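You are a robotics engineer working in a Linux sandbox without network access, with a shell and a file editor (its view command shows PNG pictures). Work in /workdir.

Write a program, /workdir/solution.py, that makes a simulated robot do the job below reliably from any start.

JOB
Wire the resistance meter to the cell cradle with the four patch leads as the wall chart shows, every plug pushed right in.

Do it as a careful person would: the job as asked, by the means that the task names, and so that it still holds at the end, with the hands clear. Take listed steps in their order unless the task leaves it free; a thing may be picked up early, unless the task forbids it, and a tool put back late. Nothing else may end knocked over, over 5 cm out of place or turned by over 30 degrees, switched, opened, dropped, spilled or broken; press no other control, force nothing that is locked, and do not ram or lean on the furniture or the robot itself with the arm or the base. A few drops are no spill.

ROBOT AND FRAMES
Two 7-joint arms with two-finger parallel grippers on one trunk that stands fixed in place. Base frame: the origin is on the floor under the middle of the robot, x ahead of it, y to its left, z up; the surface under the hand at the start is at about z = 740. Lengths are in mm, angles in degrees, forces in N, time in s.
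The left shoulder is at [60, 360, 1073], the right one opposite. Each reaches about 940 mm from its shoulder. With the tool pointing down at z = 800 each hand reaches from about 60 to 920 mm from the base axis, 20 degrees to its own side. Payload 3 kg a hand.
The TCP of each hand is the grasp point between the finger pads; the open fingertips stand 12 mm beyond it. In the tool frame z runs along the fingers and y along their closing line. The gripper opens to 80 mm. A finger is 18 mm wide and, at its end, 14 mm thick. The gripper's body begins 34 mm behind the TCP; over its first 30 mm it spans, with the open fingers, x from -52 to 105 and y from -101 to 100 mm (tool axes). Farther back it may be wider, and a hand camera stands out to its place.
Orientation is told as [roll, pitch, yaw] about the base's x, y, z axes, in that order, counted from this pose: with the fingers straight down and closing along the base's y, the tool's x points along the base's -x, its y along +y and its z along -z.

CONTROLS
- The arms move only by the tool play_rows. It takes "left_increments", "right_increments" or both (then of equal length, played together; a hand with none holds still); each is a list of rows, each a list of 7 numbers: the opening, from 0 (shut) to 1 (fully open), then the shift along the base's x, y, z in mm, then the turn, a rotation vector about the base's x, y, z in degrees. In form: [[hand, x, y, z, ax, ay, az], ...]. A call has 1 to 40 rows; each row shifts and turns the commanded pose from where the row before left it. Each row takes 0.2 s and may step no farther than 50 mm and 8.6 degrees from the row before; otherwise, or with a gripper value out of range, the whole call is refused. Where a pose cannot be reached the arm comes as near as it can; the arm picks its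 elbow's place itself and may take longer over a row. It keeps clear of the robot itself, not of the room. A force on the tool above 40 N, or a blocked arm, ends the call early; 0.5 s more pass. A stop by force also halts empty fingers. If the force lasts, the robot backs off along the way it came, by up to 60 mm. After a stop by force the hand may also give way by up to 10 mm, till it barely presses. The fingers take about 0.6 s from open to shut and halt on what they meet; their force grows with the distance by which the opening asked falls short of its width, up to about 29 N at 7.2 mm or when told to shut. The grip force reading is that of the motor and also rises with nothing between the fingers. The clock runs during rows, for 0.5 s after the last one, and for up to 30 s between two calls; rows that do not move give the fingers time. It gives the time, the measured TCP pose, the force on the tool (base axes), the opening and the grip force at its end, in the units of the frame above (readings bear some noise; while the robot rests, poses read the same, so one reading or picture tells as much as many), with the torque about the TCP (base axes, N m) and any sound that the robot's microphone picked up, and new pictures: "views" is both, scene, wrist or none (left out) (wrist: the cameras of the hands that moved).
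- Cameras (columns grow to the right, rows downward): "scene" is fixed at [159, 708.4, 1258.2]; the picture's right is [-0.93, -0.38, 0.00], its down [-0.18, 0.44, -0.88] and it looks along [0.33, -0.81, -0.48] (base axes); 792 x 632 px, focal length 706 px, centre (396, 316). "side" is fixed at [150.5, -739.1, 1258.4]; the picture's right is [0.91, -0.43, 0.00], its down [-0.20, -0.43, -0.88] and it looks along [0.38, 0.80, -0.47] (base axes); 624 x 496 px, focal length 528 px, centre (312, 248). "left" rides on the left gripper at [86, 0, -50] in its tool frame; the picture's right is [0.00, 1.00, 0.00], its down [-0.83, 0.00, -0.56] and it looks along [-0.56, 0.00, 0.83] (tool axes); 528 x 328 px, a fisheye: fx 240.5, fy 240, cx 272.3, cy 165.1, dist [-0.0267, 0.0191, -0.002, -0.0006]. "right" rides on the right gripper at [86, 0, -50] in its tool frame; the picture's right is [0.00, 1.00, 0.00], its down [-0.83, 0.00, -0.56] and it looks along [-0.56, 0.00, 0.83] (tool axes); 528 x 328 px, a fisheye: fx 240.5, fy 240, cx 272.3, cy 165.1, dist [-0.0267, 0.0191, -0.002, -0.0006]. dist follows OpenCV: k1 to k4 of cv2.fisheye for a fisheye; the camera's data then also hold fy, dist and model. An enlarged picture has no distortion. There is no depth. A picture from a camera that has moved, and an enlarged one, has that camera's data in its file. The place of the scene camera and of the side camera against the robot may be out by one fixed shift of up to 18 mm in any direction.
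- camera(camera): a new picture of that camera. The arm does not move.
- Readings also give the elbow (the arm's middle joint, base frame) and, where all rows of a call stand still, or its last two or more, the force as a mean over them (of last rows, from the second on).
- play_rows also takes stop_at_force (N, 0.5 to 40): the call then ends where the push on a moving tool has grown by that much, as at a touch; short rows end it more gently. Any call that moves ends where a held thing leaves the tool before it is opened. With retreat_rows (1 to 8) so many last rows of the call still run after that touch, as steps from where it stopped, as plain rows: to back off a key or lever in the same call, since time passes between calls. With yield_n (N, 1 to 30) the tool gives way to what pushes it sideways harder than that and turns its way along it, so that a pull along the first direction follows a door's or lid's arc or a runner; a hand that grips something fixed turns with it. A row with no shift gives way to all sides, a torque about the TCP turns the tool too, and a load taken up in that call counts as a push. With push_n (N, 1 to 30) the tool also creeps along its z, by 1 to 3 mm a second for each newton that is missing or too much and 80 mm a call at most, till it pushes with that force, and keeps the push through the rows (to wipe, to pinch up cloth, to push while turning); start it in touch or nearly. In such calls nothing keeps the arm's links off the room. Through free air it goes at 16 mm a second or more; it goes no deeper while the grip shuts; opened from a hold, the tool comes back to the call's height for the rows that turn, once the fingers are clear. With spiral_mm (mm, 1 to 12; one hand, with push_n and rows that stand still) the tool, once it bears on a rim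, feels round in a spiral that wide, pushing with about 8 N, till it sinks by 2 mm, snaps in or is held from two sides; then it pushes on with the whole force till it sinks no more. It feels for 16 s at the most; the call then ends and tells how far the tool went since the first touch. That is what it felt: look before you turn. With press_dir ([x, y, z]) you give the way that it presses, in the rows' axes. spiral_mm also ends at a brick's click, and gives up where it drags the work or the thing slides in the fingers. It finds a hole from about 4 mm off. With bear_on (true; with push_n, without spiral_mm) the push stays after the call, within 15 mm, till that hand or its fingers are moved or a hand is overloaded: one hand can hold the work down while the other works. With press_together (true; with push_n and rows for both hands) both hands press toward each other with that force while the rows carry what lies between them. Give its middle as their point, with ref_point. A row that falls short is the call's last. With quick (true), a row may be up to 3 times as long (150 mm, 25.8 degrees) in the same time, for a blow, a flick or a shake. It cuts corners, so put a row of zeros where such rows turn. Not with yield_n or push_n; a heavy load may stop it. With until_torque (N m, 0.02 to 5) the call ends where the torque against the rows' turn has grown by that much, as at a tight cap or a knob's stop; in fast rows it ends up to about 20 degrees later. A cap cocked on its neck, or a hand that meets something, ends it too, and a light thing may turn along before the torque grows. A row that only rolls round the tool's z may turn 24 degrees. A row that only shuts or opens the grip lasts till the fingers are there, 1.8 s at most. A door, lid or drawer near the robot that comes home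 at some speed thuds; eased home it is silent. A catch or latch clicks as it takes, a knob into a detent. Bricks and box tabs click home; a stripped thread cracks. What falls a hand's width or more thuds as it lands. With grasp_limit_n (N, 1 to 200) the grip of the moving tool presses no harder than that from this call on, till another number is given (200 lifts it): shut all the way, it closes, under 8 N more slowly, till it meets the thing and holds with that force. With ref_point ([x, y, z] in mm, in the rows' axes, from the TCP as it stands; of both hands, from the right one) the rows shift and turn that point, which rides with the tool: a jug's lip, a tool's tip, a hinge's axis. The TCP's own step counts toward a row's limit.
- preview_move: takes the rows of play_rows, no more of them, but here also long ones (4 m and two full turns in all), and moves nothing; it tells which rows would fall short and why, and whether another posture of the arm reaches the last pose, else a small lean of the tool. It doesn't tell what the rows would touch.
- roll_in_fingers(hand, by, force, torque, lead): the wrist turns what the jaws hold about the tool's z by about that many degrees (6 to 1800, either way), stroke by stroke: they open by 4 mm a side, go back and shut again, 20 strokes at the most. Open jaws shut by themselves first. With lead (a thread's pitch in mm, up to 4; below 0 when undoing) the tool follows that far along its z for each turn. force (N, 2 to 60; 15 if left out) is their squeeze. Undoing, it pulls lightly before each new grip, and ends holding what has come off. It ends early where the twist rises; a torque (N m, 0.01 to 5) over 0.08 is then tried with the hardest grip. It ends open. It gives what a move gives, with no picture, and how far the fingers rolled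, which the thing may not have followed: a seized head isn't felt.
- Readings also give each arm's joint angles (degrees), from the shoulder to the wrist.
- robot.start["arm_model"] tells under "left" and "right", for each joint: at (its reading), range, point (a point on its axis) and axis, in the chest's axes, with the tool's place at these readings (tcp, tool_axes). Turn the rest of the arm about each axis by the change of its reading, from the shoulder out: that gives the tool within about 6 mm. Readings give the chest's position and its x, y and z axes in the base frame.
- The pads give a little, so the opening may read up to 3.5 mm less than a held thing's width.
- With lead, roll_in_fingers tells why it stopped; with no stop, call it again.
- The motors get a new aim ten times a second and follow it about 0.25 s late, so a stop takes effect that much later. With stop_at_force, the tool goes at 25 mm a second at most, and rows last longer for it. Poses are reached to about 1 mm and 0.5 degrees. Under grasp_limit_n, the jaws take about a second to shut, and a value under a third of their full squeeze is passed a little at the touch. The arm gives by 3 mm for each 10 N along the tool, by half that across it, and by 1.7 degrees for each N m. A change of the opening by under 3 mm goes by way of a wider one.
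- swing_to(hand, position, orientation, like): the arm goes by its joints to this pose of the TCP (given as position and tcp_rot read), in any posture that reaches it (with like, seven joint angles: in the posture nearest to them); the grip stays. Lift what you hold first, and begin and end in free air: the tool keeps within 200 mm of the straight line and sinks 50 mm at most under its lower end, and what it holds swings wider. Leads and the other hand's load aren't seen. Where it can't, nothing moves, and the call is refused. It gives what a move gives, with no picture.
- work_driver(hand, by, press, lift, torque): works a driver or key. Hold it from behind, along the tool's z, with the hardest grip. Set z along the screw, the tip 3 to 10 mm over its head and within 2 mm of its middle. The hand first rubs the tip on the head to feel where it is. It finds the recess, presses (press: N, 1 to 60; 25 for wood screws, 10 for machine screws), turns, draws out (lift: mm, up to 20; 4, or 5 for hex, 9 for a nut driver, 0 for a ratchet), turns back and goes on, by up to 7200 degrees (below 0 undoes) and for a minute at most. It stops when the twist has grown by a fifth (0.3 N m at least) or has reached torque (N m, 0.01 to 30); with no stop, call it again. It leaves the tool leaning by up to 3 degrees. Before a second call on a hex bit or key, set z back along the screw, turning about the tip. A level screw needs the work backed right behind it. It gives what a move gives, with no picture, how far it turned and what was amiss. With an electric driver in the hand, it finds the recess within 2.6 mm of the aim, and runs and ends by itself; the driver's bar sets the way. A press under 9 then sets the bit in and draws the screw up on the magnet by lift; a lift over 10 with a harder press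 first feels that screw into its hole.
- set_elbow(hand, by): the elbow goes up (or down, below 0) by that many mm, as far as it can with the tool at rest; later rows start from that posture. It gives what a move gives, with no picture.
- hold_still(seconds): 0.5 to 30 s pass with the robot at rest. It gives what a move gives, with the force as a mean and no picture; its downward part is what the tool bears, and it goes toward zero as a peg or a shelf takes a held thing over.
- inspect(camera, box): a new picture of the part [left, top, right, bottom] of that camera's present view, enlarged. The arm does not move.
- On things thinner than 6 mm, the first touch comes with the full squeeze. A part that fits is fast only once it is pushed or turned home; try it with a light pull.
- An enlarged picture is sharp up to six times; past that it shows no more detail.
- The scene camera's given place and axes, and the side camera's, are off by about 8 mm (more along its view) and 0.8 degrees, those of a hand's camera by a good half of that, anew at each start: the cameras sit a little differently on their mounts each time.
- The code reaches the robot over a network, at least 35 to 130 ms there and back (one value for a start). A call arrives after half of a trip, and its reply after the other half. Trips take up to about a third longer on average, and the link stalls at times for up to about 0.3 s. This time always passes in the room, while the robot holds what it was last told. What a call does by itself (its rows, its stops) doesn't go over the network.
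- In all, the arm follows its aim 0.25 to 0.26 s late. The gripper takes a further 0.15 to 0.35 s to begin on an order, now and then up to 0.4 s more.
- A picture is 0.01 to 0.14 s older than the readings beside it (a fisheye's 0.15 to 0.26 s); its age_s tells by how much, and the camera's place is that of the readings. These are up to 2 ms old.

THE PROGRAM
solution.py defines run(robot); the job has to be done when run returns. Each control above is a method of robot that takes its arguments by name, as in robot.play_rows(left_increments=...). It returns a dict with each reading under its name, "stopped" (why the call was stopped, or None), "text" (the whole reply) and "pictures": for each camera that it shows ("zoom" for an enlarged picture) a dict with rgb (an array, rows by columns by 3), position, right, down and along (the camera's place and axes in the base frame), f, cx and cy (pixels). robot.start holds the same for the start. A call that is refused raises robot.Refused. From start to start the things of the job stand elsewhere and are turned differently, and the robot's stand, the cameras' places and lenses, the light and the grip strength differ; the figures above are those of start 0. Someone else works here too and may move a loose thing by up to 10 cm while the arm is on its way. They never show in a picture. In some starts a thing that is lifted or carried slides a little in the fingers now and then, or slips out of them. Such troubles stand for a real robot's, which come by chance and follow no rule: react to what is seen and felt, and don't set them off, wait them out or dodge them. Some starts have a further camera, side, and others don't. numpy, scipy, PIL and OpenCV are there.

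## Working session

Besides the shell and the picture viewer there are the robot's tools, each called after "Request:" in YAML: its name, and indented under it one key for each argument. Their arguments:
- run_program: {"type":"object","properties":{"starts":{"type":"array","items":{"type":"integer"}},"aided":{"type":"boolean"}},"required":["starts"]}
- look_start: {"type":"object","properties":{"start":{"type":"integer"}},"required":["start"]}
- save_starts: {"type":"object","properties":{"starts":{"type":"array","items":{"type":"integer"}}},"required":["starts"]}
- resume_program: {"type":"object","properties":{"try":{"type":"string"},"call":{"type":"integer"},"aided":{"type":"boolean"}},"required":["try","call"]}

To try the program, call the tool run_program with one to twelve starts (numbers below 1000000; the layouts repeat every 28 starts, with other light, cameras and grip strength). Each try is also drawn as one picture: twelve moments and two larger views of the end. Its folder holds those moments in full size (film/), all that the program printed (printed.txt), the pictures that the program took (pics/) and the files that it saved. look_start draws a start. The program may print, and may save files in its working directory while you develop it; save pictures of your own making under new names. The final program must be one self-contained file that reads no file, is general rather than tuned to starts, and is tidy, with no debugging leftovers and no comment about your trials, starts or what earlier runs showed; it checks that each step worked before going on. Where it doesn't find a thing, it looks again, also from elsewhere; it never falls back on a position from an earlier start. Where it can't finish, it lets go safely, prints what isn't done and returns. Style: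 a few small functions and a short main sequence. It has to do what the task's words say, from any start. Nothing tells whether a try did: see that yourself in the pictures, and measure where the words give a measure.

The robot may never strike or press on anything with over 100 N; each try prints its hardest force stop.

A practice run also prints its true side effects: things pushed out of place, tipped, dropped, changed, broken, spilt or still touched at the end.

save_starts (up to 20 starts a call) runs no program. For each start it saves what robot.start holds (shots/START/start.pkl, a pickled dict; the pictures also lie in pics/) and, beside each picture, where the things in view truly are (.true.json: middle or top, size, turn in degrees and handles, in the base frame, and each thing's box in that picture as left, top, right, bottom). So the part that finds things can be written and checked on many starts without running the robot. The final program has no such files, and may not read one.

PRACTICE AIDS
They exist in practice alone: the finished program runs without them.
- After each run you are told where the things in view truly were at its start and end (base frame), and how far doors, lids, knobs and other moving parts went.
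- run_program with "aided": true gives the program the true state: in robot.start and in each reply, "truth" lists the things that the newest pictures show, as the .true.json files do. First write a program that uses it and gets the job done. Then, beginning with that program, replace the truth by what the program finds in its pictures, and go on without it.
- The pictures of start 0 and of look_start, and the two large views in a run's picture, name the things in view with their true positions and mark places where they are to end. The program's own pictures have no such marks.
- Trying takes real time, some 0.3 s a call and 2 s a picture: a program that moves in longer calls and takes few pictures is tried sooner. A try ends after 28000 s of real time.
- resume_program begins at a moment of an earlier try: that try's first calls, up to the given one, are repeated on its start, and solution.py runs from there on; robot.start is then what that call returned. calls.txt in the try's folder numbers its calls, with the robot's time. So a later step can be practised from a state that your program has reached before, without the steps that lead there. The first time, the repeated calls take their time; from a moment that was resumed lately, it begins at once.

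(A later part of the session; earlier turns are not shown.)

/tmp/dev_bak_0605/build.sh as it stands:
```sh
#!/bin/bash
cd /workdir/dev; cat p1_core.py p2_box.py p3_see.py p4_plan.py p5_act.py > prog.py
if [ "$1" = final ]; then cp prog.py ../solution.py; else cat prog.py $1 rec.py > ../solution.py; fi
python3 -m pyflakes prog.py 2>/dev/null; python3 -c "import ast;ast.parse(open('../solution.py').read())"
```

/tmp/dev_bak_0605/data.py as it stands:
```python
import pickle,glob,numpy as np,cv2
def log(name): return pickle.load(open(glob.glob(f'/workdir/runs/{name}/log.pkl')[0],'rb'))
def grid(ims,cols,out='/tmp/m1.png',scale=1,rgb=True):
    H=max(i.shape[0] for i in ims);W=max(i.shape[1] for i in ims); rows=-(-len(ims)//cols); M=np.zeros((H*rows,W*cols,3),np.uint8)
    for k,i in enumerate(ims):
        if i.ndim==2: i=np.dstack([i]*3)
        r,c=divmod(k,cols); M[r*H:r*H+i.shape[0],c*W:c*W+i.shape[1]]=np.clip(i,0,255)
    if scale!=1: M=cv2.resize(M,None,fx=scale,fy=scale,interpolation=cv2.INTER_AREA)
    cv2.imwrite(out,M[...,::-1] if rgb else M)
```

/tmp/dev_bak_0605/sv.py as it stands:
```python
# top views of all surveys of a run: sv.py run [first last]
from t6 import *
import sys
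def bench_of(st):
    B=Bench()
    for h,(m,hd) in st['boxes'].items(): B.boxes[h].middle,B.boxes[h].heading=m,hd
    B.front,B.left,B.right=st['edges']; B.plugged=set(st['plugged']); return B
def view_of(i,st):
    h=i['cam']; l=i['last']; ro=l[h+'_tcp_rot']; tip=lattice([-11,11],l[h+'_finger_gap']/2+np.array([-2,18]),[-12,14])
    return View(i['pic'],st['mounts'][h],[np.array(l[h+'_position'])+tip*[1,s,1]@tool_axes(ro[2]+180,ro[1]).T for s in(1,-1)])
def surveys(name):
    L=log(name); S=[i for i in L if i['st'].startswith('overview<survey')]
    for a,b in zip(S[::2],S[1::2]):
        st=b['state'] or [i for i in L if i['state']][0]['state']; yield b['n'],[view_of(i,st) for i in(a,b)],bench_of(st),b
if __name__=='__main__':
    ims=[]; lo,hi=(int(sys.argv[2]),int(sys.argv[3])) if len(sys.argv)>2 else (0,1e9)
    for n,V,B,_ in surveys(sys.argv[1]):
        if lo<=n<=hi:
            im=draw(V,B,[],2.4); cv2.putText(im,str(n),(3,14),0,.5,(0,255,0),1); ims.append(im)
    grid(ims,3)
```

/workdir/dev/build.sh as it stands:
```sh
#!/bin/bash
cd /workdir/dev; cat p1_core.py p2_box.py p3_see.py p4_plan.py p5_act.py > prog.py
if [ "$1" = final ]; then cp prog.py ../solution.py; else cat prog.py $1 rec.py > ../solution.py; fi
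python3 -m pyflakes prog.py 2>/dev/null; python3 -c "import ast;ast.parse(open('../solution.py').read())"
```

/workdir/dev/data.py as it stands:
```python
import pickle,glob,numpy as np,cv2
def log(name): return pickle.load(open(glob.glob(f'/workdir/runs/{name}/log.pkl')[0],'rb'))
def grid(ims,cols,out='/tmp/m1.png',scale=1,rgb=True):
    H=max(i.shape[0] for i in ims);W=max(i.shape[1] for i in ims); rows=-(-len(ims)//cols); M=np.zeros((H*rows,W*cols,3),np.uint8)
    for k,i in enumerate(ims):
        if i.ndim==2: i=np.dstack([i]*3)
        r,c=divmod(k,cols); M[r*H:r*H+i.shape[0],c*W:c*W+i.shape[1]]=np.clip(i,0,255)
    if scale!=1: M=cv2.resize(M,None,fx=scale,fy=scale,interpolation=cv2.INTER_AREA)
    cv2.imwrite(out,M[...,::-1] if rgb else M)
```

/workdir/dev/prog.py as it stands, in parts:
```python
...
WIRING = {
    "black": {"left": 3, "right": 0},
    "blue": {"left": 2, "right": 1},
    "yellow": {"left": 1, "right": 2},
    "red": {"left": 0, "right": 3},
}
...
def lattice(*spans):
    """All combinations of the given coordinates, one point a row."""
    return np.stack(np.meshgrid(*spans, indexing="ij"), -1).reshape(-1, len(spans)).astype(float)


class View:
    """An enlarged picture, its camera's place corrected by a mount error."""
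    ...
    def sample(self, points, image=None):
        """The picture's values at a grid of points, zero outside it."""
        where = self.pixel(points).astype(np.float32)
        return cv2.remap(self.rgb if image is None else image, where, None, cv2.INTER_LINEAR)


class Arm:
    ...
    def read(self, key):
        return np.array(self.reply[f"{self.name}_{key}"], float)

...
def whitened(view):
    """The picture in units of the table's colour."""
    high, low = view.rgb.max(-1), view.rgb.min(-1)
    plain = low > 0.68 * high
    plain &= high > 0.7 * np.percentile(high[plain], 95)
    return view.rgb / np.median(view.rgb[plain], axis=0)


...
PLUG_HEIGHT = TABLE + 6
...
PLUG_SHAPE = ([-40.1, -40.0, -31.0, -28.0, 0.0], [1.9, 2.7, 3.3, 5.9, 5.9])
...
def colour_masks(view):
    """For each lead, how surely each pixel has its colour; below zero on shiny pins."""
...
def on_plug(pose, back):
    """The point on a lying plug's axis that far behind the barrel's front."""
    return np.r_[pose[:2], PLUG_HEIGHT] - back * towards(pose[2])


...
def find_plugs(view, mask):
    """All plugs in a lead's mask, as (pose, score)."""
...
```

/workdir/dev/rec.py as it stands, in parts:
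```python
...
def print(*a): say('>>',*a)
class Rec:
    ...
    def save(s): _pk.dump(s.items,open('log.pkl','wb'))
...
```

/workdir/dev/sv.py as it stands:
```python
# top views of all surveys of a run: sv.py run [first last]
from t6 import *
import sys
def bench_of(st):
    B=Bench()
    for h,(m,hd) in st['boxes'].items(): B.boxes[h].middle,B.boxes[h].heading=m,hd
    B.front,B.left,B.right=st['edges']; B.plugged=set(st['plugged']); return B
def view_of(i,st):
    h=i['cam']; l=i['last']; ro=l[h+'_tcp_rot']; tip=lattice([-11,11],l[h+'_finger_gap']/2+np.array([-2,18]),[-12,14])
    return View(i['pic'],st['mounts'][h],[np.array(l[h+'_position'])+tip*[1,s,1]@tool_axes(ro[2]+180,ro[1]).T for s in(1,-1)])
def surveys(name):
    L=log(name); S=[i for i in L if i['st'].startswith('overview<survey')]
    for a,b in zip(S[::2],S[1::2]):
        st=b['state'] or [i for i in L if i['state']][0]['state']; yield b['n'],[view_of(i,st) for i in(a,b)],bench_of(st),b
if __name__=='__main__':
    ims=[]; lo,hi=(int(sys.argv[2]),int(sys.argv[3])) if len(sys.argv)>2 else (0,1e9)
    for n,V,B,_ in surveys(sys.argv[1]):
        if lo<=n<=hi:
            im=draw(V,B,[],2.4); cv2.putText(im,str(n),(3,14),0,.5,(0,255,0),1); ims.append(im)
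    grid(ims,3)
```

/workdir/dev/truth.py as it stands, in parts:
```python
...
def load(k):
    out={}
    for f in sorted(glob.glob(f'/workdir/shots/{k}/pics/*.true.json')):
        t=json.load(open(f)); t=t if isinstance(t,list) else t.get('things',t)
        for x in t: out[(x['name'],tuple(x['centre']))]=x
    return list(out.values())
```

```bash
cd /workdir/dev; cat pics.py; grep -c "fingers missed\|does not go into" /workdir/runs/03[49]_*/log.txt /workdir/runs/040_*/log.txt | grep -v ":0"; echo; grep -h -o ">> push [a-z]* False.*" /workdir/runs/03[49]_*/log.txt | sort -k5 -n | tr '\n' ';'; python3 pics.py 0.75 2 040_start184:214 040_start187:221 040_start171:205 040_start185:259
```

```text
# pics.py scale cols run:n,n run:n ... -> /tmp/m1.png
from sv import *
sc,cols=float(sys.argv[1]),int(sys.argv[2]); ims=[]
for a in sys.argv[3:]:
    run,ns=a.split(':'); L=log(run)
    for n in map(int,ns.split(',')):
        i=min(L,key=lambda i:abs(i['n']-n))
        im=cv2.resize(np.array(i['pic']['rgb']),None,fx=sc,fy=sc,interpolation=cv2.INTER_AREA); cv2.putText(im,str(i['n']),(3,14),0,.5,(0,255,0),1); ims.append(im)
grid(ims,cols)
/workdir/runs/034_start115/log.txt:1
/workdir/runs/034_start128/log.txt:1
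/workdir/runs/039_start151/log.txt:1
/workdir/runs/040_start171/log.txt:1
/workdir/runs/040_start184/log.txt:1
/workdir/runs/040_start185/log.txt:2
/workdir/runs/040_start187/log.txt:1

>> push cradle False 1.4;>> push cradle False 1.6;>> push cradle False 2.2;>> push cradle False 3.5;>> push cradle False 4.5;>> push meter False 5.9;>> push cradle False 6.7;>> push cradle False 7.5;>> push meter False 7.7;>> push meter False 7.8;>> push cradle False 8.2;>> push cradle False 8.7;>> push meter False 9.8;
```

View /tmp/m1.png

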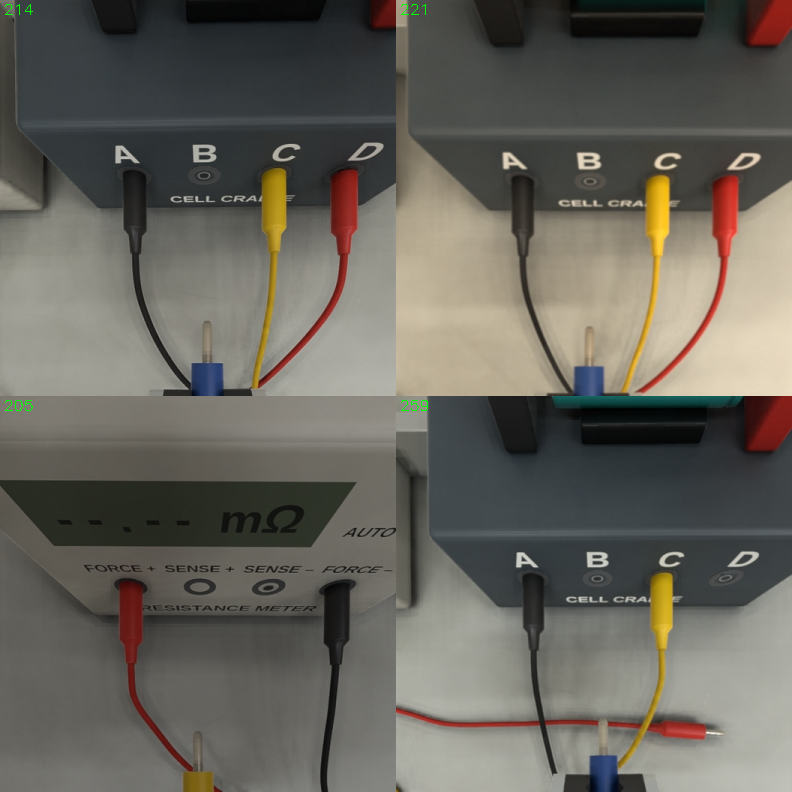

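```bash
cd /workdir/dev; cat rs.py; cat > /workdir/solution.py <<'EOF'
import numpy as np, json
from PIL import Image
def peek(robot, tag, tcp):
    for cam in ("scene", "side"):
        try:
            p = robot.camera(camera=cam)["pictures"][cam]
        except Exception as e:
            continue
        d = np.array(tcp) + [15, 0, -8] - np.array(p["position"])
        u = p["cx"] + p["f"] * (d @ p["right"]) / (d @ p["along"]); v = p["cy"] + p["f"] * (d @ p["down"]) / (d @ p["along"])
        r = robot.inspect(camera=cam, box=[int(u - 65), int(v - 50), int(u + 65), int(v + 50)])
        Image.fromarray(np.uint8(r["pictures"]["zoom"]["rgb"])).save(f"{tag}_{cam}.png")
        for t in r.get("truth", []):
            if "banana" in t.get("name", ""): print(cam, json.dumps(t))
def run(robot):
    s = robot.start
    hand = min(("left", "right"), key=lambda h: s[h + "_position"][2])
    print(hand, s[hand + "_position"], s[hand + "_tcp_rot"])
    peek(robot, "a", s[hand + "_position"])
    r = robot.inspect(camera=hand, box=[152, 60, 392, 300])
    Image.fromarray(np.uint8(r["pictures"]["zoom"]["rgb"])).save("a_hand.png")
    for t in r.get("truth", []):
        if "banana" in t.get("name", ""): print(hand, json.dumps(t))
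EOF
```

```text
# rs.py RUN CALL ROUNDS : build a solution that resumes with the state logged at or after CALL
import sys,os,numpy as np
from data import log
L=log(sys.argv[1]); i=[i for i in L if i['n']>=int(sys.argv[2]) and i['state']][0]; st=i['state']
S=dict(mounts={h:m.tolist() for h,m in st['mounts'].items()},boxes={h:(b[0].tolist(),float(b[1])) for h,b in st['boxes'].items()},edges=[float(e) for e in st['edges']],plugged=sorted(st['plugged']))
open('x2.py','w').write(f'STATE={S!r}\nROUNDS={sys.argv[3]}\n'+open('x1.py').read()); os.system('./build.sh x2.py'); print(i['n'],S)
```

Request:
resume_program:
  try: "040_start184"
  call: 216
  aided: true

```text
start 184: the program ran to its end; ended at 578 s after 5 calls; force stops 0; side effects: kw blue lead b is still touched; picture: runs/041_start184/film.png
truly, at the start (base frame, mm): red patch lead middle [400.0, 10.0, 742.0]; red banana plug middle [402.0, 268.0, 746.0], turned -1.0 degrees; red banana plug middle [394.0, -249.0, 746.0], turned -1.0 degrees; yellow patch lead middle [292.0, -66.0, 742.0]; yellow banana plug middle [285.0, 193.0, 746.0], turned 1.0 degrees; yellow banana plug middle [296.0, -325.0, 746.0], turned 1.0 degrees; blue patch lead middle [460.0, -94.0, 742.0]; blue banana plug middle [430.0, 163.0, 746.0], turned 6.0 degrees; blue banana plug middle [486.0, -352.0, 746.0], turned 6.0 degrees; black patch lead middle [337.0, -15.0, 742.0]; black banana plug middle [330.0, 244.0, 746.0], turned 1.0 degrees; black banana plug middle [340.0, -274.0, 746.0], turned 1.0 degrees; resistance meter middle [535.0, 70.0, 797.0], turned -90.0 degrees; blue relay middle [513.0, -443.0, 773.0], turned -90.0 degrees; blue relay middle [463.0, -443.0, 773.0], turned -90.0 degrees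; cell cradle middle [509.0, -147.0, 795.0], turned -92.0 degrees
truly, at the end (base frame, mm): red patch lead middle [366.0, -38.0, 758.0]; red banana plug middle [474.0, 124.0, 785.0], turned -89.0 degrees; red banana plug middle [473.0, -203.0, 785.0], turned -90.0 degrees; yellow patch lead middle [350.0, -47.0, 761.0]; yellow banana plug middle [474.0, 88.0, 785.0], turned -89.0 degrees; yellow banana plug middle [474.0, -167.0, 785.0], turned 91.0 degrees; blue patch lead middle [312.0, -54.0, 752.0]; blue banana plug middle [369.0, 151.0, 746.0], turned -39.0 degrees; blue banana plug middle [450.0, -130.0, 787.0], turned 76.0 degrees; black patch lead middle [351.0, -57.0, 760.0]; black banana plug middle [474.0, 16.0, 785.0], turned -90.0 degrees; black banana plug middle [474.0, -95.0, 785.0], turned -91.0 degrees; cell cradle middle [535.0, -149.0, 795.0], turned -90.0 degrees; resistance meter middle [535.0, 70.0, 797.0], turned -90.0 degrees; blue relay middle [463.0, -443.0, 773.0], turned -90.0 degrees; red blade fuse middle [420.0, -443.0, 765.0], turned -90.0 degrees
 12.0, 54.0], "yaw": -91.0, "tilt": 90, "foot_top_z": [777.0, 792.0]}
side {"name": "red banana plug", "centre": [474.0, 124.0, 785.0], "size": [12.0, 12.0, 54.0], "yaw": -89.0, "tilt": 90, "foot_top_z": [777.0, 792.0]}
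side {"name": "red banana plug", "centre": [473.0, -203.0, 785.0], "size": [12.0, 12.0, 54.0], "yaw": -90.0, "tilt": 90, "foot_top_z": [778.0, 792.0]}
side {"name": "yellow banana plug", "centre": [474.0, 88.0, 785.0], "size": [12.0, 12.0, 54.0], "yaw": -89.0, "tilt": 90, "foot_top_z": [777.0, 793.0]}
side {"name": "yellow banana plug", "centre": [474.0, -167.0, 785.0], "size": [12.0, 12.0, 54.0], "yaw": 91.0, "tilt": 90, "foot_top_z": [778.0, 792.0]}
side {"name": "blue banana plug", "centre": [369.0, 151.0, 746.0], "size": [12.0, 12.0, 54.0], "yaw": -39.0, "tilt": 90, "foot_top_z": [739.0, 753.0]}
side {"name": "blue banana plug", "centre": [450.0, -130.0, 787.0], "size": [12.0, 12.0, 54.0], "yaw": 76.0, "tilt": 76, "foot_top_z": [773.0, 802.0]}
side {"name": "black banana plug", "centre": [474.0, 16.0, 785.0], "size": [12.0, 12.0, 54.0], "yaw": -90.0, "tilt": 90, "foot_top_z": [777.0, 793.0]}
side {"name": "black banana plug", "centre": [474.0, -95.0, 785.0], "size": [12.0, 12.0, 54.0], "yaw": -91.0, "tilt": 90, "foot_top_z": [777.0, 792.0]}
right {"name": "red banana plug", "centre": [474.0, 124.0, 785.0], "size": [12.0, 12.0, 54.0], "yaw": -89.0, "tilt": 90, "foot_top_z": [777.0, 792.0]}
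right {"name": "red banana plug", "centre": [473.0, -203.0, 785.0], "size": [12.0, 12.0, 54.0], "yaw": -90.0, "tilt": 90, "foot_top_z": [778.0, 792.0]}
right {"name": "yellow banana plug", "centre": [474.0, 88.0, 785.0], "size": [12.0, 12.0, 54.0], "yaw": -89.0, "tilt": 90, "foot_top_z": [777.0, 793.0]}
right {"name": "yellow banana plug", "centre": [474.0, -167.0, 785.0], "size": [12.0, 12.0, 54.0], "yaw": 91.0, "tilt": 90, "foot_top_z": [778.0, 792.0]}
right {"name": "blue banana plug", "centre": [369.0, 151.0, 746.0], "size": [12.0, 12.0, 54.0], "yaw": -39.0, "tilt": 90, "foot_top_z": [739.0, 753.0]}
right {"name": "blue banana plug", "centre": [450.0, -130.0, 787.0], "size": [12.0, 12.0, 54.0], "yaw": 76.0, "tilt": 76, "foot_top_z": [773.0, 802.0]}
right {"name": "black banana plug", "centre": [474.0, 16.0, 785.0], "size": [12.0, 12.0, 54.0], "yaw": -90.0, "tilt": 90, "foot_top_z": [777.0, 793.0]}
right {"name": "black banana plug", "centre": [474.0, -95.0, 785.0], "size": [12.0, 12.0, 54.0], "yaw": -91.0, "tilt": 90, "foot_top_z": [777.0, 792.0]}
```

```bash
cd /workdir/dev; cp ../solution.py peek.py; ./build.sh final; ls ../runs/041_start184 ../runs/041_start184/pics; python3 - <<'EOF'
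import cv2,glob,numpy as np
ims=[cv2.imread(f) for f in sorted(glob.glob('/workdir/runs/041_start184/a_*.png'))]
ims=[cv2.resize(i,None,fx=450/i.shape[0],fy=450/i.shape[0]) for i in ims]
cv2.imwrite('/tmp/m1.png',np.hstack([i[:450] for i in ims]))
EOF
```

```text
../runs/041_start184:
a_hand.png
a_scene.png
a_side.png
calls.txt
film
film.png
pics
printed.txt
solution.py

../runs/041_start184/pics:
259_scene.json
259_scene.png
260_zoom.json
260_zoom.png
261_side.json
261_side.png
262_zoom.json
262_zoom.png
263_zoom.json
263_zoom.png
```

View /tmp/m1.png

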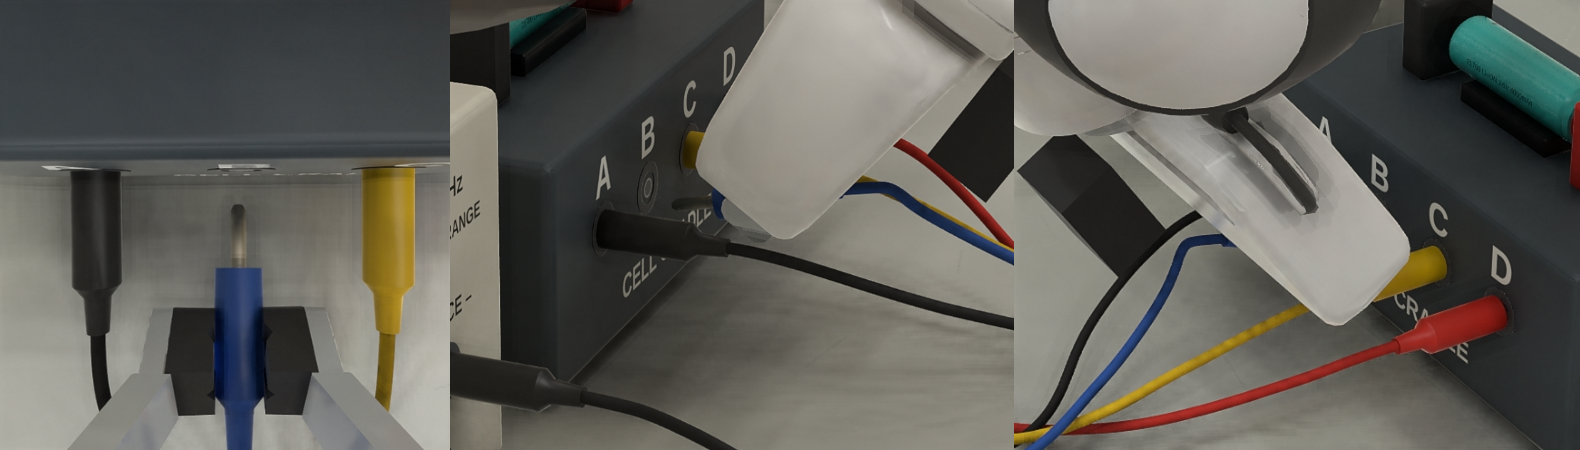

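```bash
cd /workdir/dev; for a in "040_start184 214" "040_start187 221" "040_start171 205" "040_start185 259"; do set -- $a; awk -v b=$2 '/pic .* take<plug_in/{ match($0,/^#[0-9]+/); n=substr($0,2,RLENGTH-1)+0; if (n<b) last=n } END{printf "%s:%d ", FILENAME, last}' ../runs/$1/log.txt | sed -e 's#../runs/##' -e 's#/log.txt##'; done > /tmp/args; cat /tmp/args; echo; grep -n -B12 "does not go into\|fingers missed" ../runs/034_start115/log.txt ../runs/034_start128/log.txt ../runs/039_start151/log.txt | grep -E "push|missed|does not" | sed -e 's/ q\[[^]]*\] e[0-9]*//' | cut -c1-190; python3 pics.py 0.7 4 $(cat /tmp/args)
```

```text
040_start184:206 040_start187:214 040_start171:198 040_start185:251 
../runs/034_start115/log.txt-349-#301 t820 r [463.0,-197.8,797.2] h1 l34 F[-6,-1,0] g10.6 push_home<plug_in  STOP  it sank and bears again, or is held from two sides; the com
../runs/034_start115/log.txt-350->> push cradle False 1.6
../runs/034_start115/log.txt-351-#302 t822 r [462.8,-197.7,796.2] h-0 l34 F[-1,0,2] g10.6 push_home<plug_in  
../runs/034_start115/log.txt-352-#303 t825 r [466.3,-197.4,794.8] h-1 l33 F[-22,-2,3] g10.6 push_home<plug_in ['heard: snap'] 
../runs/034_start115/log.txt:360:>> the fingers missed the yellow plug in the cradle
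../runs/034_start128/log.txt-255->> push cradle False 2.2
../runs/034_start128/log.txt-256-#224 t584 r [463.1,-133.8,794.8] h0 l34 F[-2,0,-1] g11.3 push_home<plug_in  
../runs/034_start128/log.txt-257-#225 t588 r [471.4,-134.1,795.8] h0 l34 F[-21,-4,5] g11.3 push_home<plug_in  
../runs/034_start128/log.txt:267:>> the fingers missed the blue plug in the cradle
../runs/039_start151/log.txt-90-#82 t195 r [463.8,-205.9,796.3] h1 l34 F[-6,0,-1] g10.6 push_home<plug_in  STOP  it sank and bears again, or is held from two sides; the com
../runs/039_start151/log.txt-91->> push cradle False 1.4
../runs/039_start151/log.txt-92-#83 t197 r [463.7,-205.7,795.8] h0 l34 F[-1,0,1] g10.6 push_home<plug_in  
../runs/039_start151/log.txt-93-#84 t200 r [466.1,-205.5,794.9] h0 l33 F[-22,-1,4] g10.6 push_home<plug_in ['heard: snap'] 
../runs/039_start151/log.txt:101:>> the fingers missed the red plug in the cradle
```

View /tmp/m1.png

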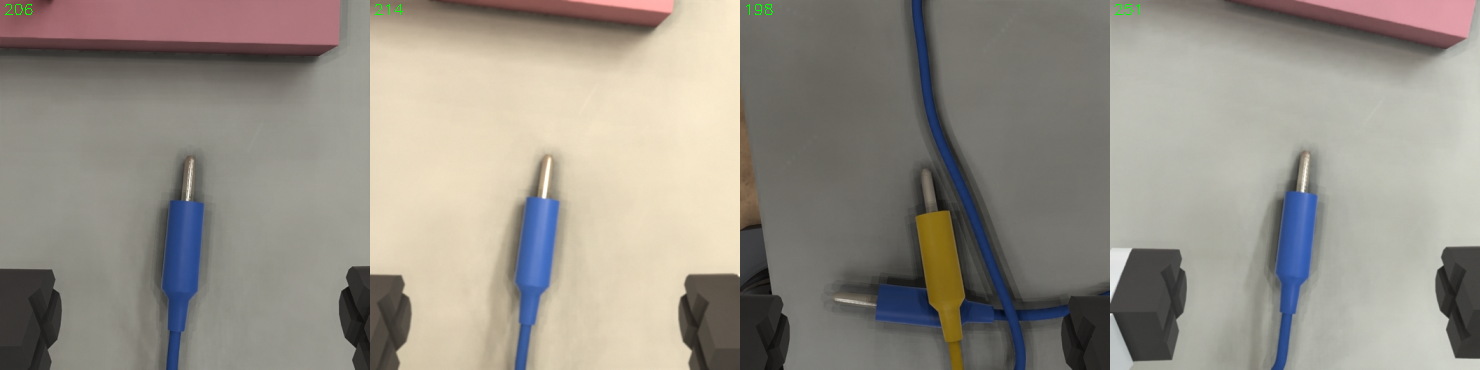

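```bash
cd /workdir/runs; show(){ echo "--- $1"; awk -v a=$2 -v b=$3 '{ if (match($0,/^#[0-9]+/)) n=substr($0,2,RLENGTH-1)+0; if (n>=a && n<=b) print }' $1/log.txt | sed -e 's/ q\[[^]]*\] e[0-9]*//' | cut -c1-150; }; show 040_start184 204 212; show 040_start187 212 220; show 040_start171 196 203; show 040_start185 249 257; show 034_start115 303 312; show 039_start151 84 93; show 040_start185 312 335 | grep -E "push_home|>>|=="
```

```text
--- 040_start184
#204 t546 l [398.9,609.4,950.6] h60 l20 F[-1,0,0] g79.6 work_with<take<plug_in  
#205 t550 r [334.0,-351.1,812.1] h-88 l34 F[0,0,0] g59.5 travel<take<plug_in  
#206 pic right take<plug_in
#207 t553 r [337.3,-344.9,772.2] h-93 l34 F[0,0,0] g19.5 take<plug_in  
#208 t554 r [339.4,-345.3,770.8] h-93 l34 F[0,0,0] g19.5 take<plug_in  
#209 t558 r [340.7,-345.1,755.9] h-93 l34 F[0,0,0] g19.5 take<plug_in  
#210 t558 r [340.7,-345.1,755.9] h-93 l34 F[0,0,0] g11.6 grip<take<plug_in  
#211 t559 r [340.6,-345.1,755.9] h-93 l34 F[0,0,0] g11.2 grip<take<plug_in  
#212 t562 r [340.1,-344.6,800.6] h-93 l34 F[0,0,0] g11.2 carry<plug_in  
--- 040_start187
#212 t562 l [399.5,609.0,950.2] h60 l20 F[1,-1,0] g79.7 work_with<take<plug_in  
#213 t566 r [321.8,-334.3,811.7] h-83 l34 F[0,0,0] g60.0 travel<take<plug_in  
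#214 pic right take<plug_in
#215 t569 r [325.8,-331.0,771.6] h-90 l34 F[0,0,0] g20.0 take<plug_in  
#216 t572 r [327.0,-330.6,756.0] h-90 l34 F[0,0,0] g20.0 take<plug_in  
#217 t574 r [327.1,-330.6,756.2] h-90 l34 F[0,0,0] g11.4 grip<take<plug_in  
#218 t576 r [327.1,-330.6,756.2] h-90 l34 F[0,0,0] g10.8 grip<take<plug_in  
#219 t578 r [325.7,-332.3,799.4] h-91 l34 F[0,0,0] g10.8 carry<plug_in  
#220 t586 r [373.5,-161.6,829.7] h0 l34 F[0,0,0] g10.8 travel<carry<plug_in  
--- 040_start171
#196 t526 r [399.9,-610.0,950.4] h-60 l20 F[0,0,0] g79.9 work_with<take<plug_in  
#197 t530 l [308.0,334.9,812.9] h81 l34 F[0,0,-1] g60.1 travel<take<plug_in  
#198 pic left take<plug_in
#199 t533 l [314.1,329.8,772.2] h91 l34 F[0,0,0] g20.0 take<plug_in  
#200 t536 l [314.5,330.4,758.4] h91 l34 F[0,0,1] g20.2 take<plug_in  STOP  F changed by as much as was asked; the commanded pose now l
#201 t537 l [314.8,330.3,758.5] h91 l34 F[2,-1,1] g11.3 grip<take<plug_in  
#202 t539 l [314.9,330.2,758.3] h92 l34 F[0,1,4] g11.1 grip<take<plug_in  
#203 t541 l [314.1,330.8,798.6] h92 l34 F[0,0,0] g11.1 carry<plug_in  
--- 040_start185
#249 t628 l [403.3,611.1,946.9] h60 l20 F[1,0,0] g79.6 work_with<take<plug_in  
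#250 t632 r [328.7,-289.0,810.6] h-77 l34 F[0,0,0] g59.7 travel<take<plug_in  
#251 pic right take<plug_in
#252 t635 r [330.3,-284.0,768.8] h-84 l34 F[0,0,0] g19.5 take<plug_in  
#253 t636 r [330.3,-285.1,771.4] h-84 l34 F[0,0,0] g19.5 take<plug_in  
#254 t640 r [330.5,-285.1,756.6] h-84 l34 F[0,0,0] g19.5 take<plug_in  
#255 t641 r [330.5,-285.1,756.6] h-84 l34 F[0,0,0] g11.5 grip<take<plug_in  
#256 t642 r [330.5,-285.2,756.6] h-84 l34 F[0,0,0] g11.5 grip<take<plug_in  
#257 t644 r [330.6,-286.1,799.0] h-84 l34 F[0,0,0] g11.5 carry<plug_in  
--- 034_start115
#303 t825 r [466.3,-197.4,794.8] h-1 l33 F[-22,-2,3] g10.6 push_home<plug_in ['heard: snap'] 
#304 t826 r [466.3,-197.4,794.7] h-1 l33 F[-21,-3,2] g10.6 withdraw<plug_in  
#305 t828 r [466.2,-197.5,794.8] h-1 l33 F[0,0,0] g19.6 grip<withdraw<plug_in  
#306 t830 r [450.6,-197.7,835.4] h-0 l34 F[-1,0,-1] g19.6 withdraw<plug_in  
#307 t838 r [393.6,-196.4,984.6] h-1 l0 F[0,0,0] g19.6 withdraw<plug_in  
== #307 press_again right yellow 3
#308 t841 r [435.3,-195.5,835.0] h-1 l34 F[0,0,0] g19.6 travel<take_plugged<press_again  
#309 t843 r [451.7,-196.5,810.8] h-1 l34 F[0,0,0] g19.6 take_plugged<press_again<plug_in  
>> the fingers missed the yellow plug in the cradle
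== #309 let_go
#310 t846 r [403.2,-200.3,1001.6] h0 l14 F[-1,0,0] g80.0 look_down<overview<survey  
#311 t848 r [403.1,-200.3,1001.4] h0 l14 F[1,-1,0] g80.0 untwist<look_down<overview  
#312 t851 l [404.0,198.1,1000.4] h0 l14 F[0,-1,0] g79.9 look_down<overview<survey  
--- 039_start151
#84 t200 r [466.1,-205.5,794.9] h0 l33 F[-22,-1,4] g10.6 push_home<plug_in ['heard: snap'] 
#85 t201 r [466.1,-205.5,794.8] h0 l33 F[-18,0,2] g10.6 withdraw<plug_in  
#86 t203 r [466.1,-205.6,794.8] h0 l33 F[0,0,0] g19.6 grip<withdraw<plug_in  
#87 t206 r [449.4,-205.9,835.4] h0 l34 F[0,0,0] g19.6 withdraw<plug_in  
#88 t214 r [394.0,-206.3,985.6] h0 l0 F[0,0,1] g19.6 withdraw<plug_in  
== #88 press_again right red 3
#89 t216 r [437.9,-207.5,834.8] h0 l34 F[0,0,0] g19.6 travel<take_plugged<press_again  
#90 t217 r [443.3,-207.1,826.9] h0 l34 F[0,0,0] g19.6 take_plugged<press_again<plug_in  
>> the fingers missed the red plug in the cradle
== #90 let_go
#91 t220 r [406.3,-199.2,999.8] h-0 l14 F[0,0,1] g80.0 look_down<stand_back<overview  
#92 t222 r [404.9,-199.4,999.9] h-0 l14 F[0,0,0] g80.0 untwist<look_down<stand_back  
#93 t226 l [405.4,198.4,1000.7] h-0 l14 F[0,-1,0] g79.8 look_down<stand_back<overview  
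#325 t852 l [452.1,108.0,793.3] h-0 l33 F[-7,0,0] g10.9 push_home<plug_in  
#326 t855 l [405.7,108.6,794.4] h0 l34 F[1,0,0] g10.9 push_home<plug_in  
>> a plug does not go into the meter
== #326 let_go
== #335 plug_in hold(blue,left,[347, 251, 756, 108, 34],s=0,o20)
```

```bash
cd /workdir/dev; cat data.py | head -30; cat sv.py | head -40; cat > /tmp/pitch.py <<'EOF'
import sys,glob,re,os,pickle
sys.path.insert(0,'/workdir/dev')
from prog import *
from multiprocessing import Pool
def scores4(view, mask, guesses):
    along, aside = lattice(np.arange(-47.75, 14,0.5), np.arange(-9.75, 10,0.5)).T
    inside = np.clip((np.interp(along, *PLUG_SHAPE) - np.abs(aside))*2 + 0.5, 0, 1) * (along < 0)
    pin = (along > 0) & (np.abs(aside) < 2)
    weights = (inside - 0.7 * (1 - inside) * (along < 5) - 3 * pin) / inside.sum()
    turn = np.exp(1j * np.radians(guesses[:, 2:3])); p=np.radians(guesses[:,3:])
    flat = guesses[:, :1] + 1j * guesses[:, 1:2] + turn * (along*np.cos(p) + 1j * aside)
    return view.sample(np.dstack([flat.real, flat.imag, PLUG_HEIGHT-along*np.sin(p)]), mask) @ weights
def one(run):
    L=pickle.load(open(run+'/log.pkl','rb')); txt=open(run+'/log.txt').read().split('\n'); out=[]
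    for i in L:
        if i['st']!='take<plug_in': continue
        k=[j for j,l in enumerate(txt) if l.startswith(f"#{i['n']} pic")][0]
        head=[l for l in txt[:k] if l.startswith('==') and 'plug_in' in l][-1]
        colour=re.search(r'hold\((\w+)',head).group(1)
        rest=[]
        for l in txt[k:]:
            if l.startswith('==') and 'press_again' not in l: break
            if 'look_down' in l: break
            rest.append(l)
        ph=[l for l in rest if 'push_home' in l]
        res='none' if not ph else 'snap' if 'snap' in ph[0] else 'DROP' if any('missed' in l for l in rest) and not any('snap' in l for l in ph) else 'NOGO' if any('does not go' in l for l in rest) else 'late'
        v=View(i['pic'],i['state']['mounts'][i['cam']]); m=colour_masks(v)[colour]
        f=find_plugs(v,m)
        if not f: continue
        tcp=np.array(i['last'][i['cam']+'_position'])
        pose=min(f,key=lambda p:np.linalg.norm(on_plug(p[0],20)[:2]-tcp[:2]))[0]
        best=np.r_[pose,4]
        g=best+lattice([0],[0],[0],[0])
        curve=[]
        for p in range(-8,25,2):
            b=np.r_[pose,p]
            for size in (1,0.5,0.25,0.12):
                g=b+size*lattice([-1,0,1],[-1,0,1],[-2,0,2],[0]); s=scores4(v,m,g); b=g[s.argmax()]
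            curve.append(s.max())
        out.append((os.path.basename(run),i['n'],colour,res,-8+2*int(np.argmax(curve)),np.array(curve)))
    return out
if __name__=='__main__':
    runs=sorted(glob.glob('/workdir/runs/03[49]_*')+glob.glob('/workdir/runs/040_*'))
    with Pool(os.cpu_count()) as P: R=sum(P.map(one,runs),[])
    pickle.dump(R,open('/tmp/pitch.pkl','wb'))
    from collections import Counter
    for c in WIRING: print(c,sorted(Counter(r[4] for r in R if r[2]==c and r[3]=='snap').items()))
    for r in R:
        if r[3]!='snap' or r[4]>8: print(r[:5],round(r[5].max(),3),round(r[5].max()-r[5][4],3))
EOF
nproc; time timeout 560 python3 /tmp/pitch.py
```

```text
import pickle,glob,numpy as np,cv2
def log(name): return pickle.load(open(glob.glob(f'/workdir/runs/{name}/log.pkl')[0],'rb'))
def grid(ims,cols,out='/tmp/m1.png',scale=1,rgb=True):
    H=max(i.shape[0] for i in ims);W=max(i.shape[1] for i in ims); rows=-(-len(ims)//cols); M=np.zeros((H*rows,W*cols,3),np.uint8)
    for k,i in enumerate(ims):
        if i.ndim==2: i=np.dstack([i]*3)
        r,c=divmod(k,cols); M[r*H:r*H+i.shape[0],c*W:c*W+i.shape[1]]=np.clip(i,0,255)
    if scale!=1: M=cv2.resize(M,None,fx=scale,fy=scale,interpolation=cv2.INTER_AREA)
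    cv2.imwrite(out,M[...,::-1] if rgb else M)
# top views of all surveys of a run: sv.py run [first last]
from t6 import *
import sys
def bench_of(st):
    B=Bench()
    for h,(m,hd) in st['boxes'].items(): B.boxes[h].middle,B.boxes[h].heading=m,hd
    B.front,B.left,B.right=st['edges']; B.plugged=set(st['plugged']); return B
def view_of(i,st):
    h=i['cam']; l=i['last']; ro=l[h+'_tcp_rot']; tip=lattice([-11,11],l[h+'_finger_gap']/2+np.array([-2,18]),[-12,14])
    return View(i['pic'],st['mounts'][h],[np.array(l[h+'_position'])+tip*[1,s,1]@tool_axes(ro[2]+180,ro[1]).T for s in(1,-1)])
def surveys(name):
    L=log(name); S=[i for i in L if i['st'].startswith('overview<survey')]
    for a,b in zip(S[::2],S[1::2]):
        st=b['state'] or [i for i in L if i['state']][0]['state']; yield b['n'],[view_of(i,st) for i in(a,b)],bench_of(st),b
if __name__=='__main__':
    ims=[]; lo,hi=(int(sys.argv[2]),int(sys.argv[3])) if len(sys.argv)>2 else (0,1e9)
    for n,V,B,_ in surveys(sys.argv[1]):
        if lo<=n<=hi:
            im=draw(V,B,[],2.4); cv2.putText(im,str(n),(3,14),0,.5,(0,255,0),1); ims.append(im)
    grid(ims,3)
2
black [(0, 1), (2, 3), (4, 5), (6, 6), (8, 9), (10, 4), (12, 4), (14, 5), (16, 2), (18, 2), (22, 1), (24, 28)]
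blue [(-2, 6), (0, 28), (2, 23), (4, 6)]
yellow [(-4, 1), (-2, 5), (0, 16), (2, 40), (4, 8)]
red [(-4, 2), (-2, 3), (0, 12), (2, 41), (4, 12)]
('034_start112', 207, 'black', 'snap', 14) 1.002 0.022
('034_start112', 232, 'black', 'snap', 12) 0.686 0.025
('034_start114', 178, 'black', 'snap', 24) 0.904 0.003
('034_start114', 200, 'black', 'snap', 24) 0.956 0.03
('034_start115', 31, 'black', 'snap', 10) 1.0 0.014
('034_start115', 54, 'black', 'snap', 24) 0.931 0.042
('034_start115', 226, 'yellow', 'late', 14) 1.155 0.031
('034_start115', 267, 'yellow', 'none', 2) 1.058 0.001
('034_start115', 290, 'yellow', 'late', 0) 1.066 0.0
('034_start117', 100, 'blue', 'late', 8) 1.127 0.016
('034_start117', 200, 'black', 'snap', 14) 0.935 0.027
('034_start117', 225, 'black', 'snap', 18) 0.914 0.018
('034_start122', 31, 'black', 'snap', 10) 0.995 0.007
('034_start122', 146, 'red', 'none', 4) 1.085 0.004
('034_start122', 235, 'blue', 'late', 12) 1.168 0.032
('034_start123', 203, 'black', 'snap', 24) 0.895 0.014
('034_start124', 179, 'blue', 'late', 16) 1.089 0.029
('034_start124', 348, 'black', 'snap', 24) 1.015 0.013
('034_start124', 373, 'black', 'snap', 24) 0.952 0.047
('034_start126', 48, 'black', 'snap', 24) 0.941 0.026
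('034_start126', 74, 'black', 'snap', 14) 0.979 0.025
('034_start128', 46, 'black', 'snap', 16) 0.944 0.022
('034_start128', 211, 'blue', 'DROP', 18) 1.061 0.037
('034_start129', 48, 'black', 'snap', 12) 0.952 0.017
('034_start129', 716, 'blue', 'late', 4) 1.068 0.005
('034_start130', 206, 'black', 'snap', 24) 0.982 0.029
('034_start130', 250, 'black', 'snap', 24) 0.919 0.037
('039_start141', 78, 'black', 'snap', 24) 0.952 0.038
('039_start141', 148, 'red', 'none', 0) 0.636 0.0
('039_start141', 239, 'blue', 'late', 10) 1.073 0.019
('039_start142', 142, 'black', 'snap', 24) 0.847 0.072
('039_start142', 278, 'black', 'snap', 24) 0.942 0.023
('039_start144', 31, 'black', 'snap', 12) 1.021 0.022
('039_start144', 74, 'black', 'snap', 16) 0.964 0.013
('039_start146', 107, 'black', 'snap', 24) 0.907 0.034
('039_start148', 200, 'black', 'late', 24) 0.98 0.019
('039_start148', 234, 'black', 'snap', 24) 0.924 0.041
('039_start151', 70, 'red', 'late', 2) 1.053 0.001
('039_start153', 47, 'black', 'snap', 10) 0.975 0.013
('039_start155', 53, 'black', 'snap', 24) 0.915 0.031
('039_start157', 82, 'black', 'snap', 10) 0.965 0.011
('039_start157', 104, 'black', 'snap', 24) 0.913 0.029
('039_start158', 173, 'black', 'snap', 24) 0.928 0.035
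('039_start158', 217, 'black', 'snap', 18) 0.978 0.023
('039_start158', 264, 'blue', 'late', 22) 1.164 0.057
('039_start158', 374, 'red', 'late', 20) 1.106 0.041
('039_start159', 31, 'black', 'snap', 24) 0.985 0.033
('039_start159', 210, 'blue', 'late', 20) 1.077 0.042
('040_start168', 103, 'black', 'snap', 24) 0.955 0.015
('040_start168', 147, 'black', 'snap', 24) 0.976 0.032
('040_start168', 211, 'blue', 'late', 24) 1.053 0.052
('040_start171', 55, 'black', 'snap', 24) 0.954 0.03
('040_start171', 198, 'yellow', 'DROP', 24) 1.161 0.072
('040_start173', 99, 'black', 'snap', 14) 1.011 0.012
('040_start173', 124, 'black', 'snap', 24) 0.909 0.043
('040_start173', 238, 'red', 'none', 2) 1.048 0.001
('040_start174', 85, 'black', 'snap', 12) 0.999 0.02
('040_start174', 107, 'black', 'snap', 24) 0.917 0.032
('040_start174', 291, 'blue', 'none', 4) 1.141 0.004
('040_start176', 107, 'black', 'snap', 24) 0.959 0.018
('040_start176', 131, 'black', 'snap', 24) 0.942 0.038
('040_start178', 31, 'black', 'snap', 14) 0.956 0.01
('040_start180', 179, 'blue', 'late', 20) 1.066 0.044
('040_start180', 378, 'black', 'snap', 24) 0.937 0.013
('040_start182', 73, 'black', 'snap', 24) 0.953 0.029
('040_start184', 206, 'blue', 'DROP', 16) 1.064 0.04
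('040_start185', 96, 'black', 'snap', 22) 0.954 0.013
('040_start185', 119, 'black', 'snap', 24) 0.942 0.029
('040_start185', 251, 'blue', 'DROP', 18) 1.078 0.038
('040_start185', 313, 'blue', 'NOGO', 18) 1.117 0.035
('040_start187', 214, 'blue', 'DROP', 18) 1.019 0.044
real	1m41.658s
user	3m0.055s
sys	0m5.656s
```

```bash
cd /workdir/dev; cat > /tmp/b.py <<'EOF'
import sys; sys.path.insert(0,'/workdir/dev')
from prog import *
from data import log,grid
ims=[];ms=[]
for run,n in [('034_start114',200),('039_start142',142),('039_start148',200),('040_start168',147),('040_start173',124),('040_start178',31)]:
    i=[i for i in log(run) if i['n']==n][0]; v=View(i['pic'],i['state']['mounts'][i['cam']])
    m=colour_masks(v)['black']; w=whitened(v).max(-1)
    c=np.s_[180:528,160:380]
    ims.append(np.array(i['pic']['rgb'])[c]); ms.append(np.clip(m[c],0,1)*255)
    print(np.round(w[350,230:310:3],2))
grid(ims+ms,6)
EOF
python3 /tmp/b.py
```

```text
[0.42 0.22 0.19 0.18 0.18 0.19 0.21 0.22 0.21 0.24 0.31 0.37 0.33 0.26
 0.22 0.23 0.39 0.58 0.6  0.64 0.63 0.75 0.8  0.81 0.83 0.83 0.86]
[0.44 0.41 0.26 0.21 0.21 0.21 0.22 0.23 0.21 0.22 0.21 0.21 0.21 0.21
 0.22 0.24 0.42 0.35 0.35 0.38 0.51 0.61 0.72 0.74 0.75 0.78 0.77]
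[0.97 0.96 0.95 0.93 0.89 0.82 0.72 0.53 0.44 0.4  0.37 0.4  0.24 0.23
 0.24 0.24 0.24 0.25 0.27 0.31 0.38 0.36 0.3  0.27 0.25 0.3  0.62]
[0.81 0.78 0.66 0.59 0.44 0.41 0.37 0.52 0.25 0.2  0.21 0.22 0.22 0.23
 0.23 0.22 0.23 0.25 0.27 0.3  0.28 0.25 0.25 0.27 0.51 0.61 0.63]
[0.22 0.21 0.24 0.25 0.28 0.28 0.25 0.22 0.24 0.47 0.48 0.52 0.54 0.69
 0.65 0.72 0.73 0.75 0.76 0.79 0.84 0.85 0.87 0.88 0.89 0.91 0.91]
[0.28 0.28 0.32 0.35 0.37 0.29 0.25 0.25 0.26 0.27 0.26 0.24 0.24 0.28
 0.47 0.38 0.39 0.44 0.66 0.62 0.72 0.74 0.77 0.78 0.79 0.83 0.86]
```

View /tmp/m1.png

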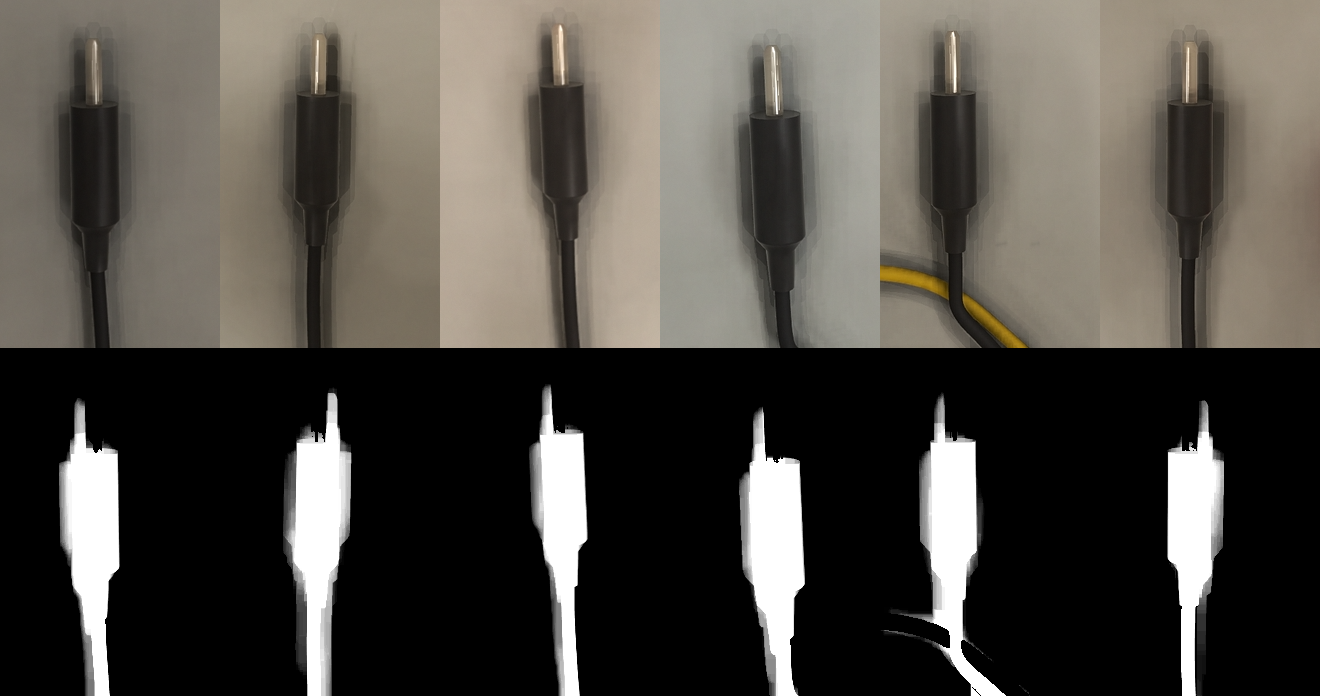

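```bash
cd /workdir/dev; cat > /tmp/prep.py <<'EOF'
import sys,pickle; sys.path.insert(0,'/workdir/dev')
from prog import *
from data import log
R=pickle.load(open('/tmp/pitch.pkl','rb')); out=[]; cur=None
for r in R:
    if r[0]!=cur: cur=r[0]; L={i['n']:i for i in log(cur)}
    i=L[r[1]]; v=View(i['pic'],i['state']['mounts'][i['cam']]); m=colour_masks(v)[r[2]]; f=find_plugs(v,m)
    tcp=np.array(i['last'][i['cam']+'_position'])
    pose=min(f,key=lambda p:np.linalg.norm(on_plug(p[0],20)[:2]-tcp[:2]))[0]
    out.append((r[:5],i['pic'],i['state']['mounts'][i['cam']],pose))
pickle.dump(out,open('/tmp/hover.pkl','wb'))
EOF
python3 /tmp/prep.py
cat > /tmp/p2.py <<'EOF'
import sys,pickle; sys.path.insert(0,'/workdir/dev')
from prog import *
from collections import Counter
H=pickle.load(open('/tmp/hover.pkl','rb'))
def sc(view, mask, guesses, pitch):
    along, aside = lattice(np.arange(-43.5, 14), np.arange(-9.5, 10)).T
    inside = np.clip(np.interp(along, *PLUG_SHAPE) - np.abs(aside) + 0.5, 0, 1) * (along < 0)
    pin = (along > 0) & (np.abs(aside) < 2)
    weights = (inside - 0.7 * (1 - inside) * (along < 5) - 3 * pin) / inside.sum()
    rise = np.exp(1j*np.radians(pitch))
    turn = np.exp(1j * np.radians(guesses[:, 2:]))
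    flat = guesses[:, :1] + 1j * guesses[:, 1:2] + turn * (along*rise.real + 1j * aside)
    return view.sample(np.dstack([flat.real, flat.imag, 0*flat.real+PLUG_HEIGHT-along*rise.imag]), mask) @ weights
def match(view,mask,g,p):
    for size in (2.0,1.0, 1.0, 0.5, 0.25, 0.0):
        s=sc(view,mask,g,p); b=g[s.argmax()]; g=b+size*lattice([-1,0,1],[-1,0,1],[-4,-2,0,2,4])
    return b,s.max()
def blackmask(v,pose,a,b):
    light=whitened(v).max(-1); per=v.focal/(v.origin[2]-PLUG_HEIGHT)
    light=cv2.morphologyEx(light,cv2.MORPH_OPEN,np.ones((int(3*per)|1,)*2))
    own=np.median(v.sample(np.array([[on_plug(pose,k) for k in range(5,25)]]),light))
    return np.float32(np.clip((b-light/own)/(b-a),0,1))
for name,a,b in [('std',0,0),('t',1.2,1.6),('t',1.1,1.4),('t',1.3,1.8)]:
    res=[]
    for r,pic,mount,pose in H:
        if name!='std' and r[2]!='black': continue
        if name=='std' and r[2]=='black': continue
        v=View(pic,mount); m=colour_masks(v)[r[2]] if name=='std' else blackmask(v,pose,a,b)
        P=range(0,25,3); s=[match(v,m,pose[None],p)[1] for p in P]; res.append((r,P[int(np.argmax(s))]))
    print(name,a,b,'snap',sorted(Counter(p for r,p in res if r[3]=='snap').items()),'others',[(r[3],r[4],p) for r,p in res if r[3] not in('snap','none')],flush=True)
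EOF
timeout 500 python3 /tmp/p2.py
```

```text
std 0 0 snap [(0, 106), (3, 92), (6, 5)] others [('late', 14, 15), ('late', 0, 0), ('late', 8, 9), ('late', 12, 12), ('late', 16, 12), ('DROP', 18, 18), ('late', 4, 6), ('late', 10, 9), ('late', 2, 0), ('late', 22, 24), ('late', 20, 18), ('late', 20, 21), ('late', 24, 21), ('DROP', 24, 24), ('late', 20, 21), ('DROP', 16, 18), ('DROP', 18, 18), ('NOGO', 18, 21), ('DROP', 18, 21)]
t 1.2 1.6 snap [(0, 61), (3, 7), (6, 2)] others [('late', 24, 0)]
t 1.1 1.4 snap [(0, 67), (3, 2), (9, 1)] others [('late', 24, 0)]
t 1.3 1.8 snap [(0, 40), (3, 16), (6, 6), (9, 5), (12, 2), (24, 1)] others [('late', 24, 6)]
```

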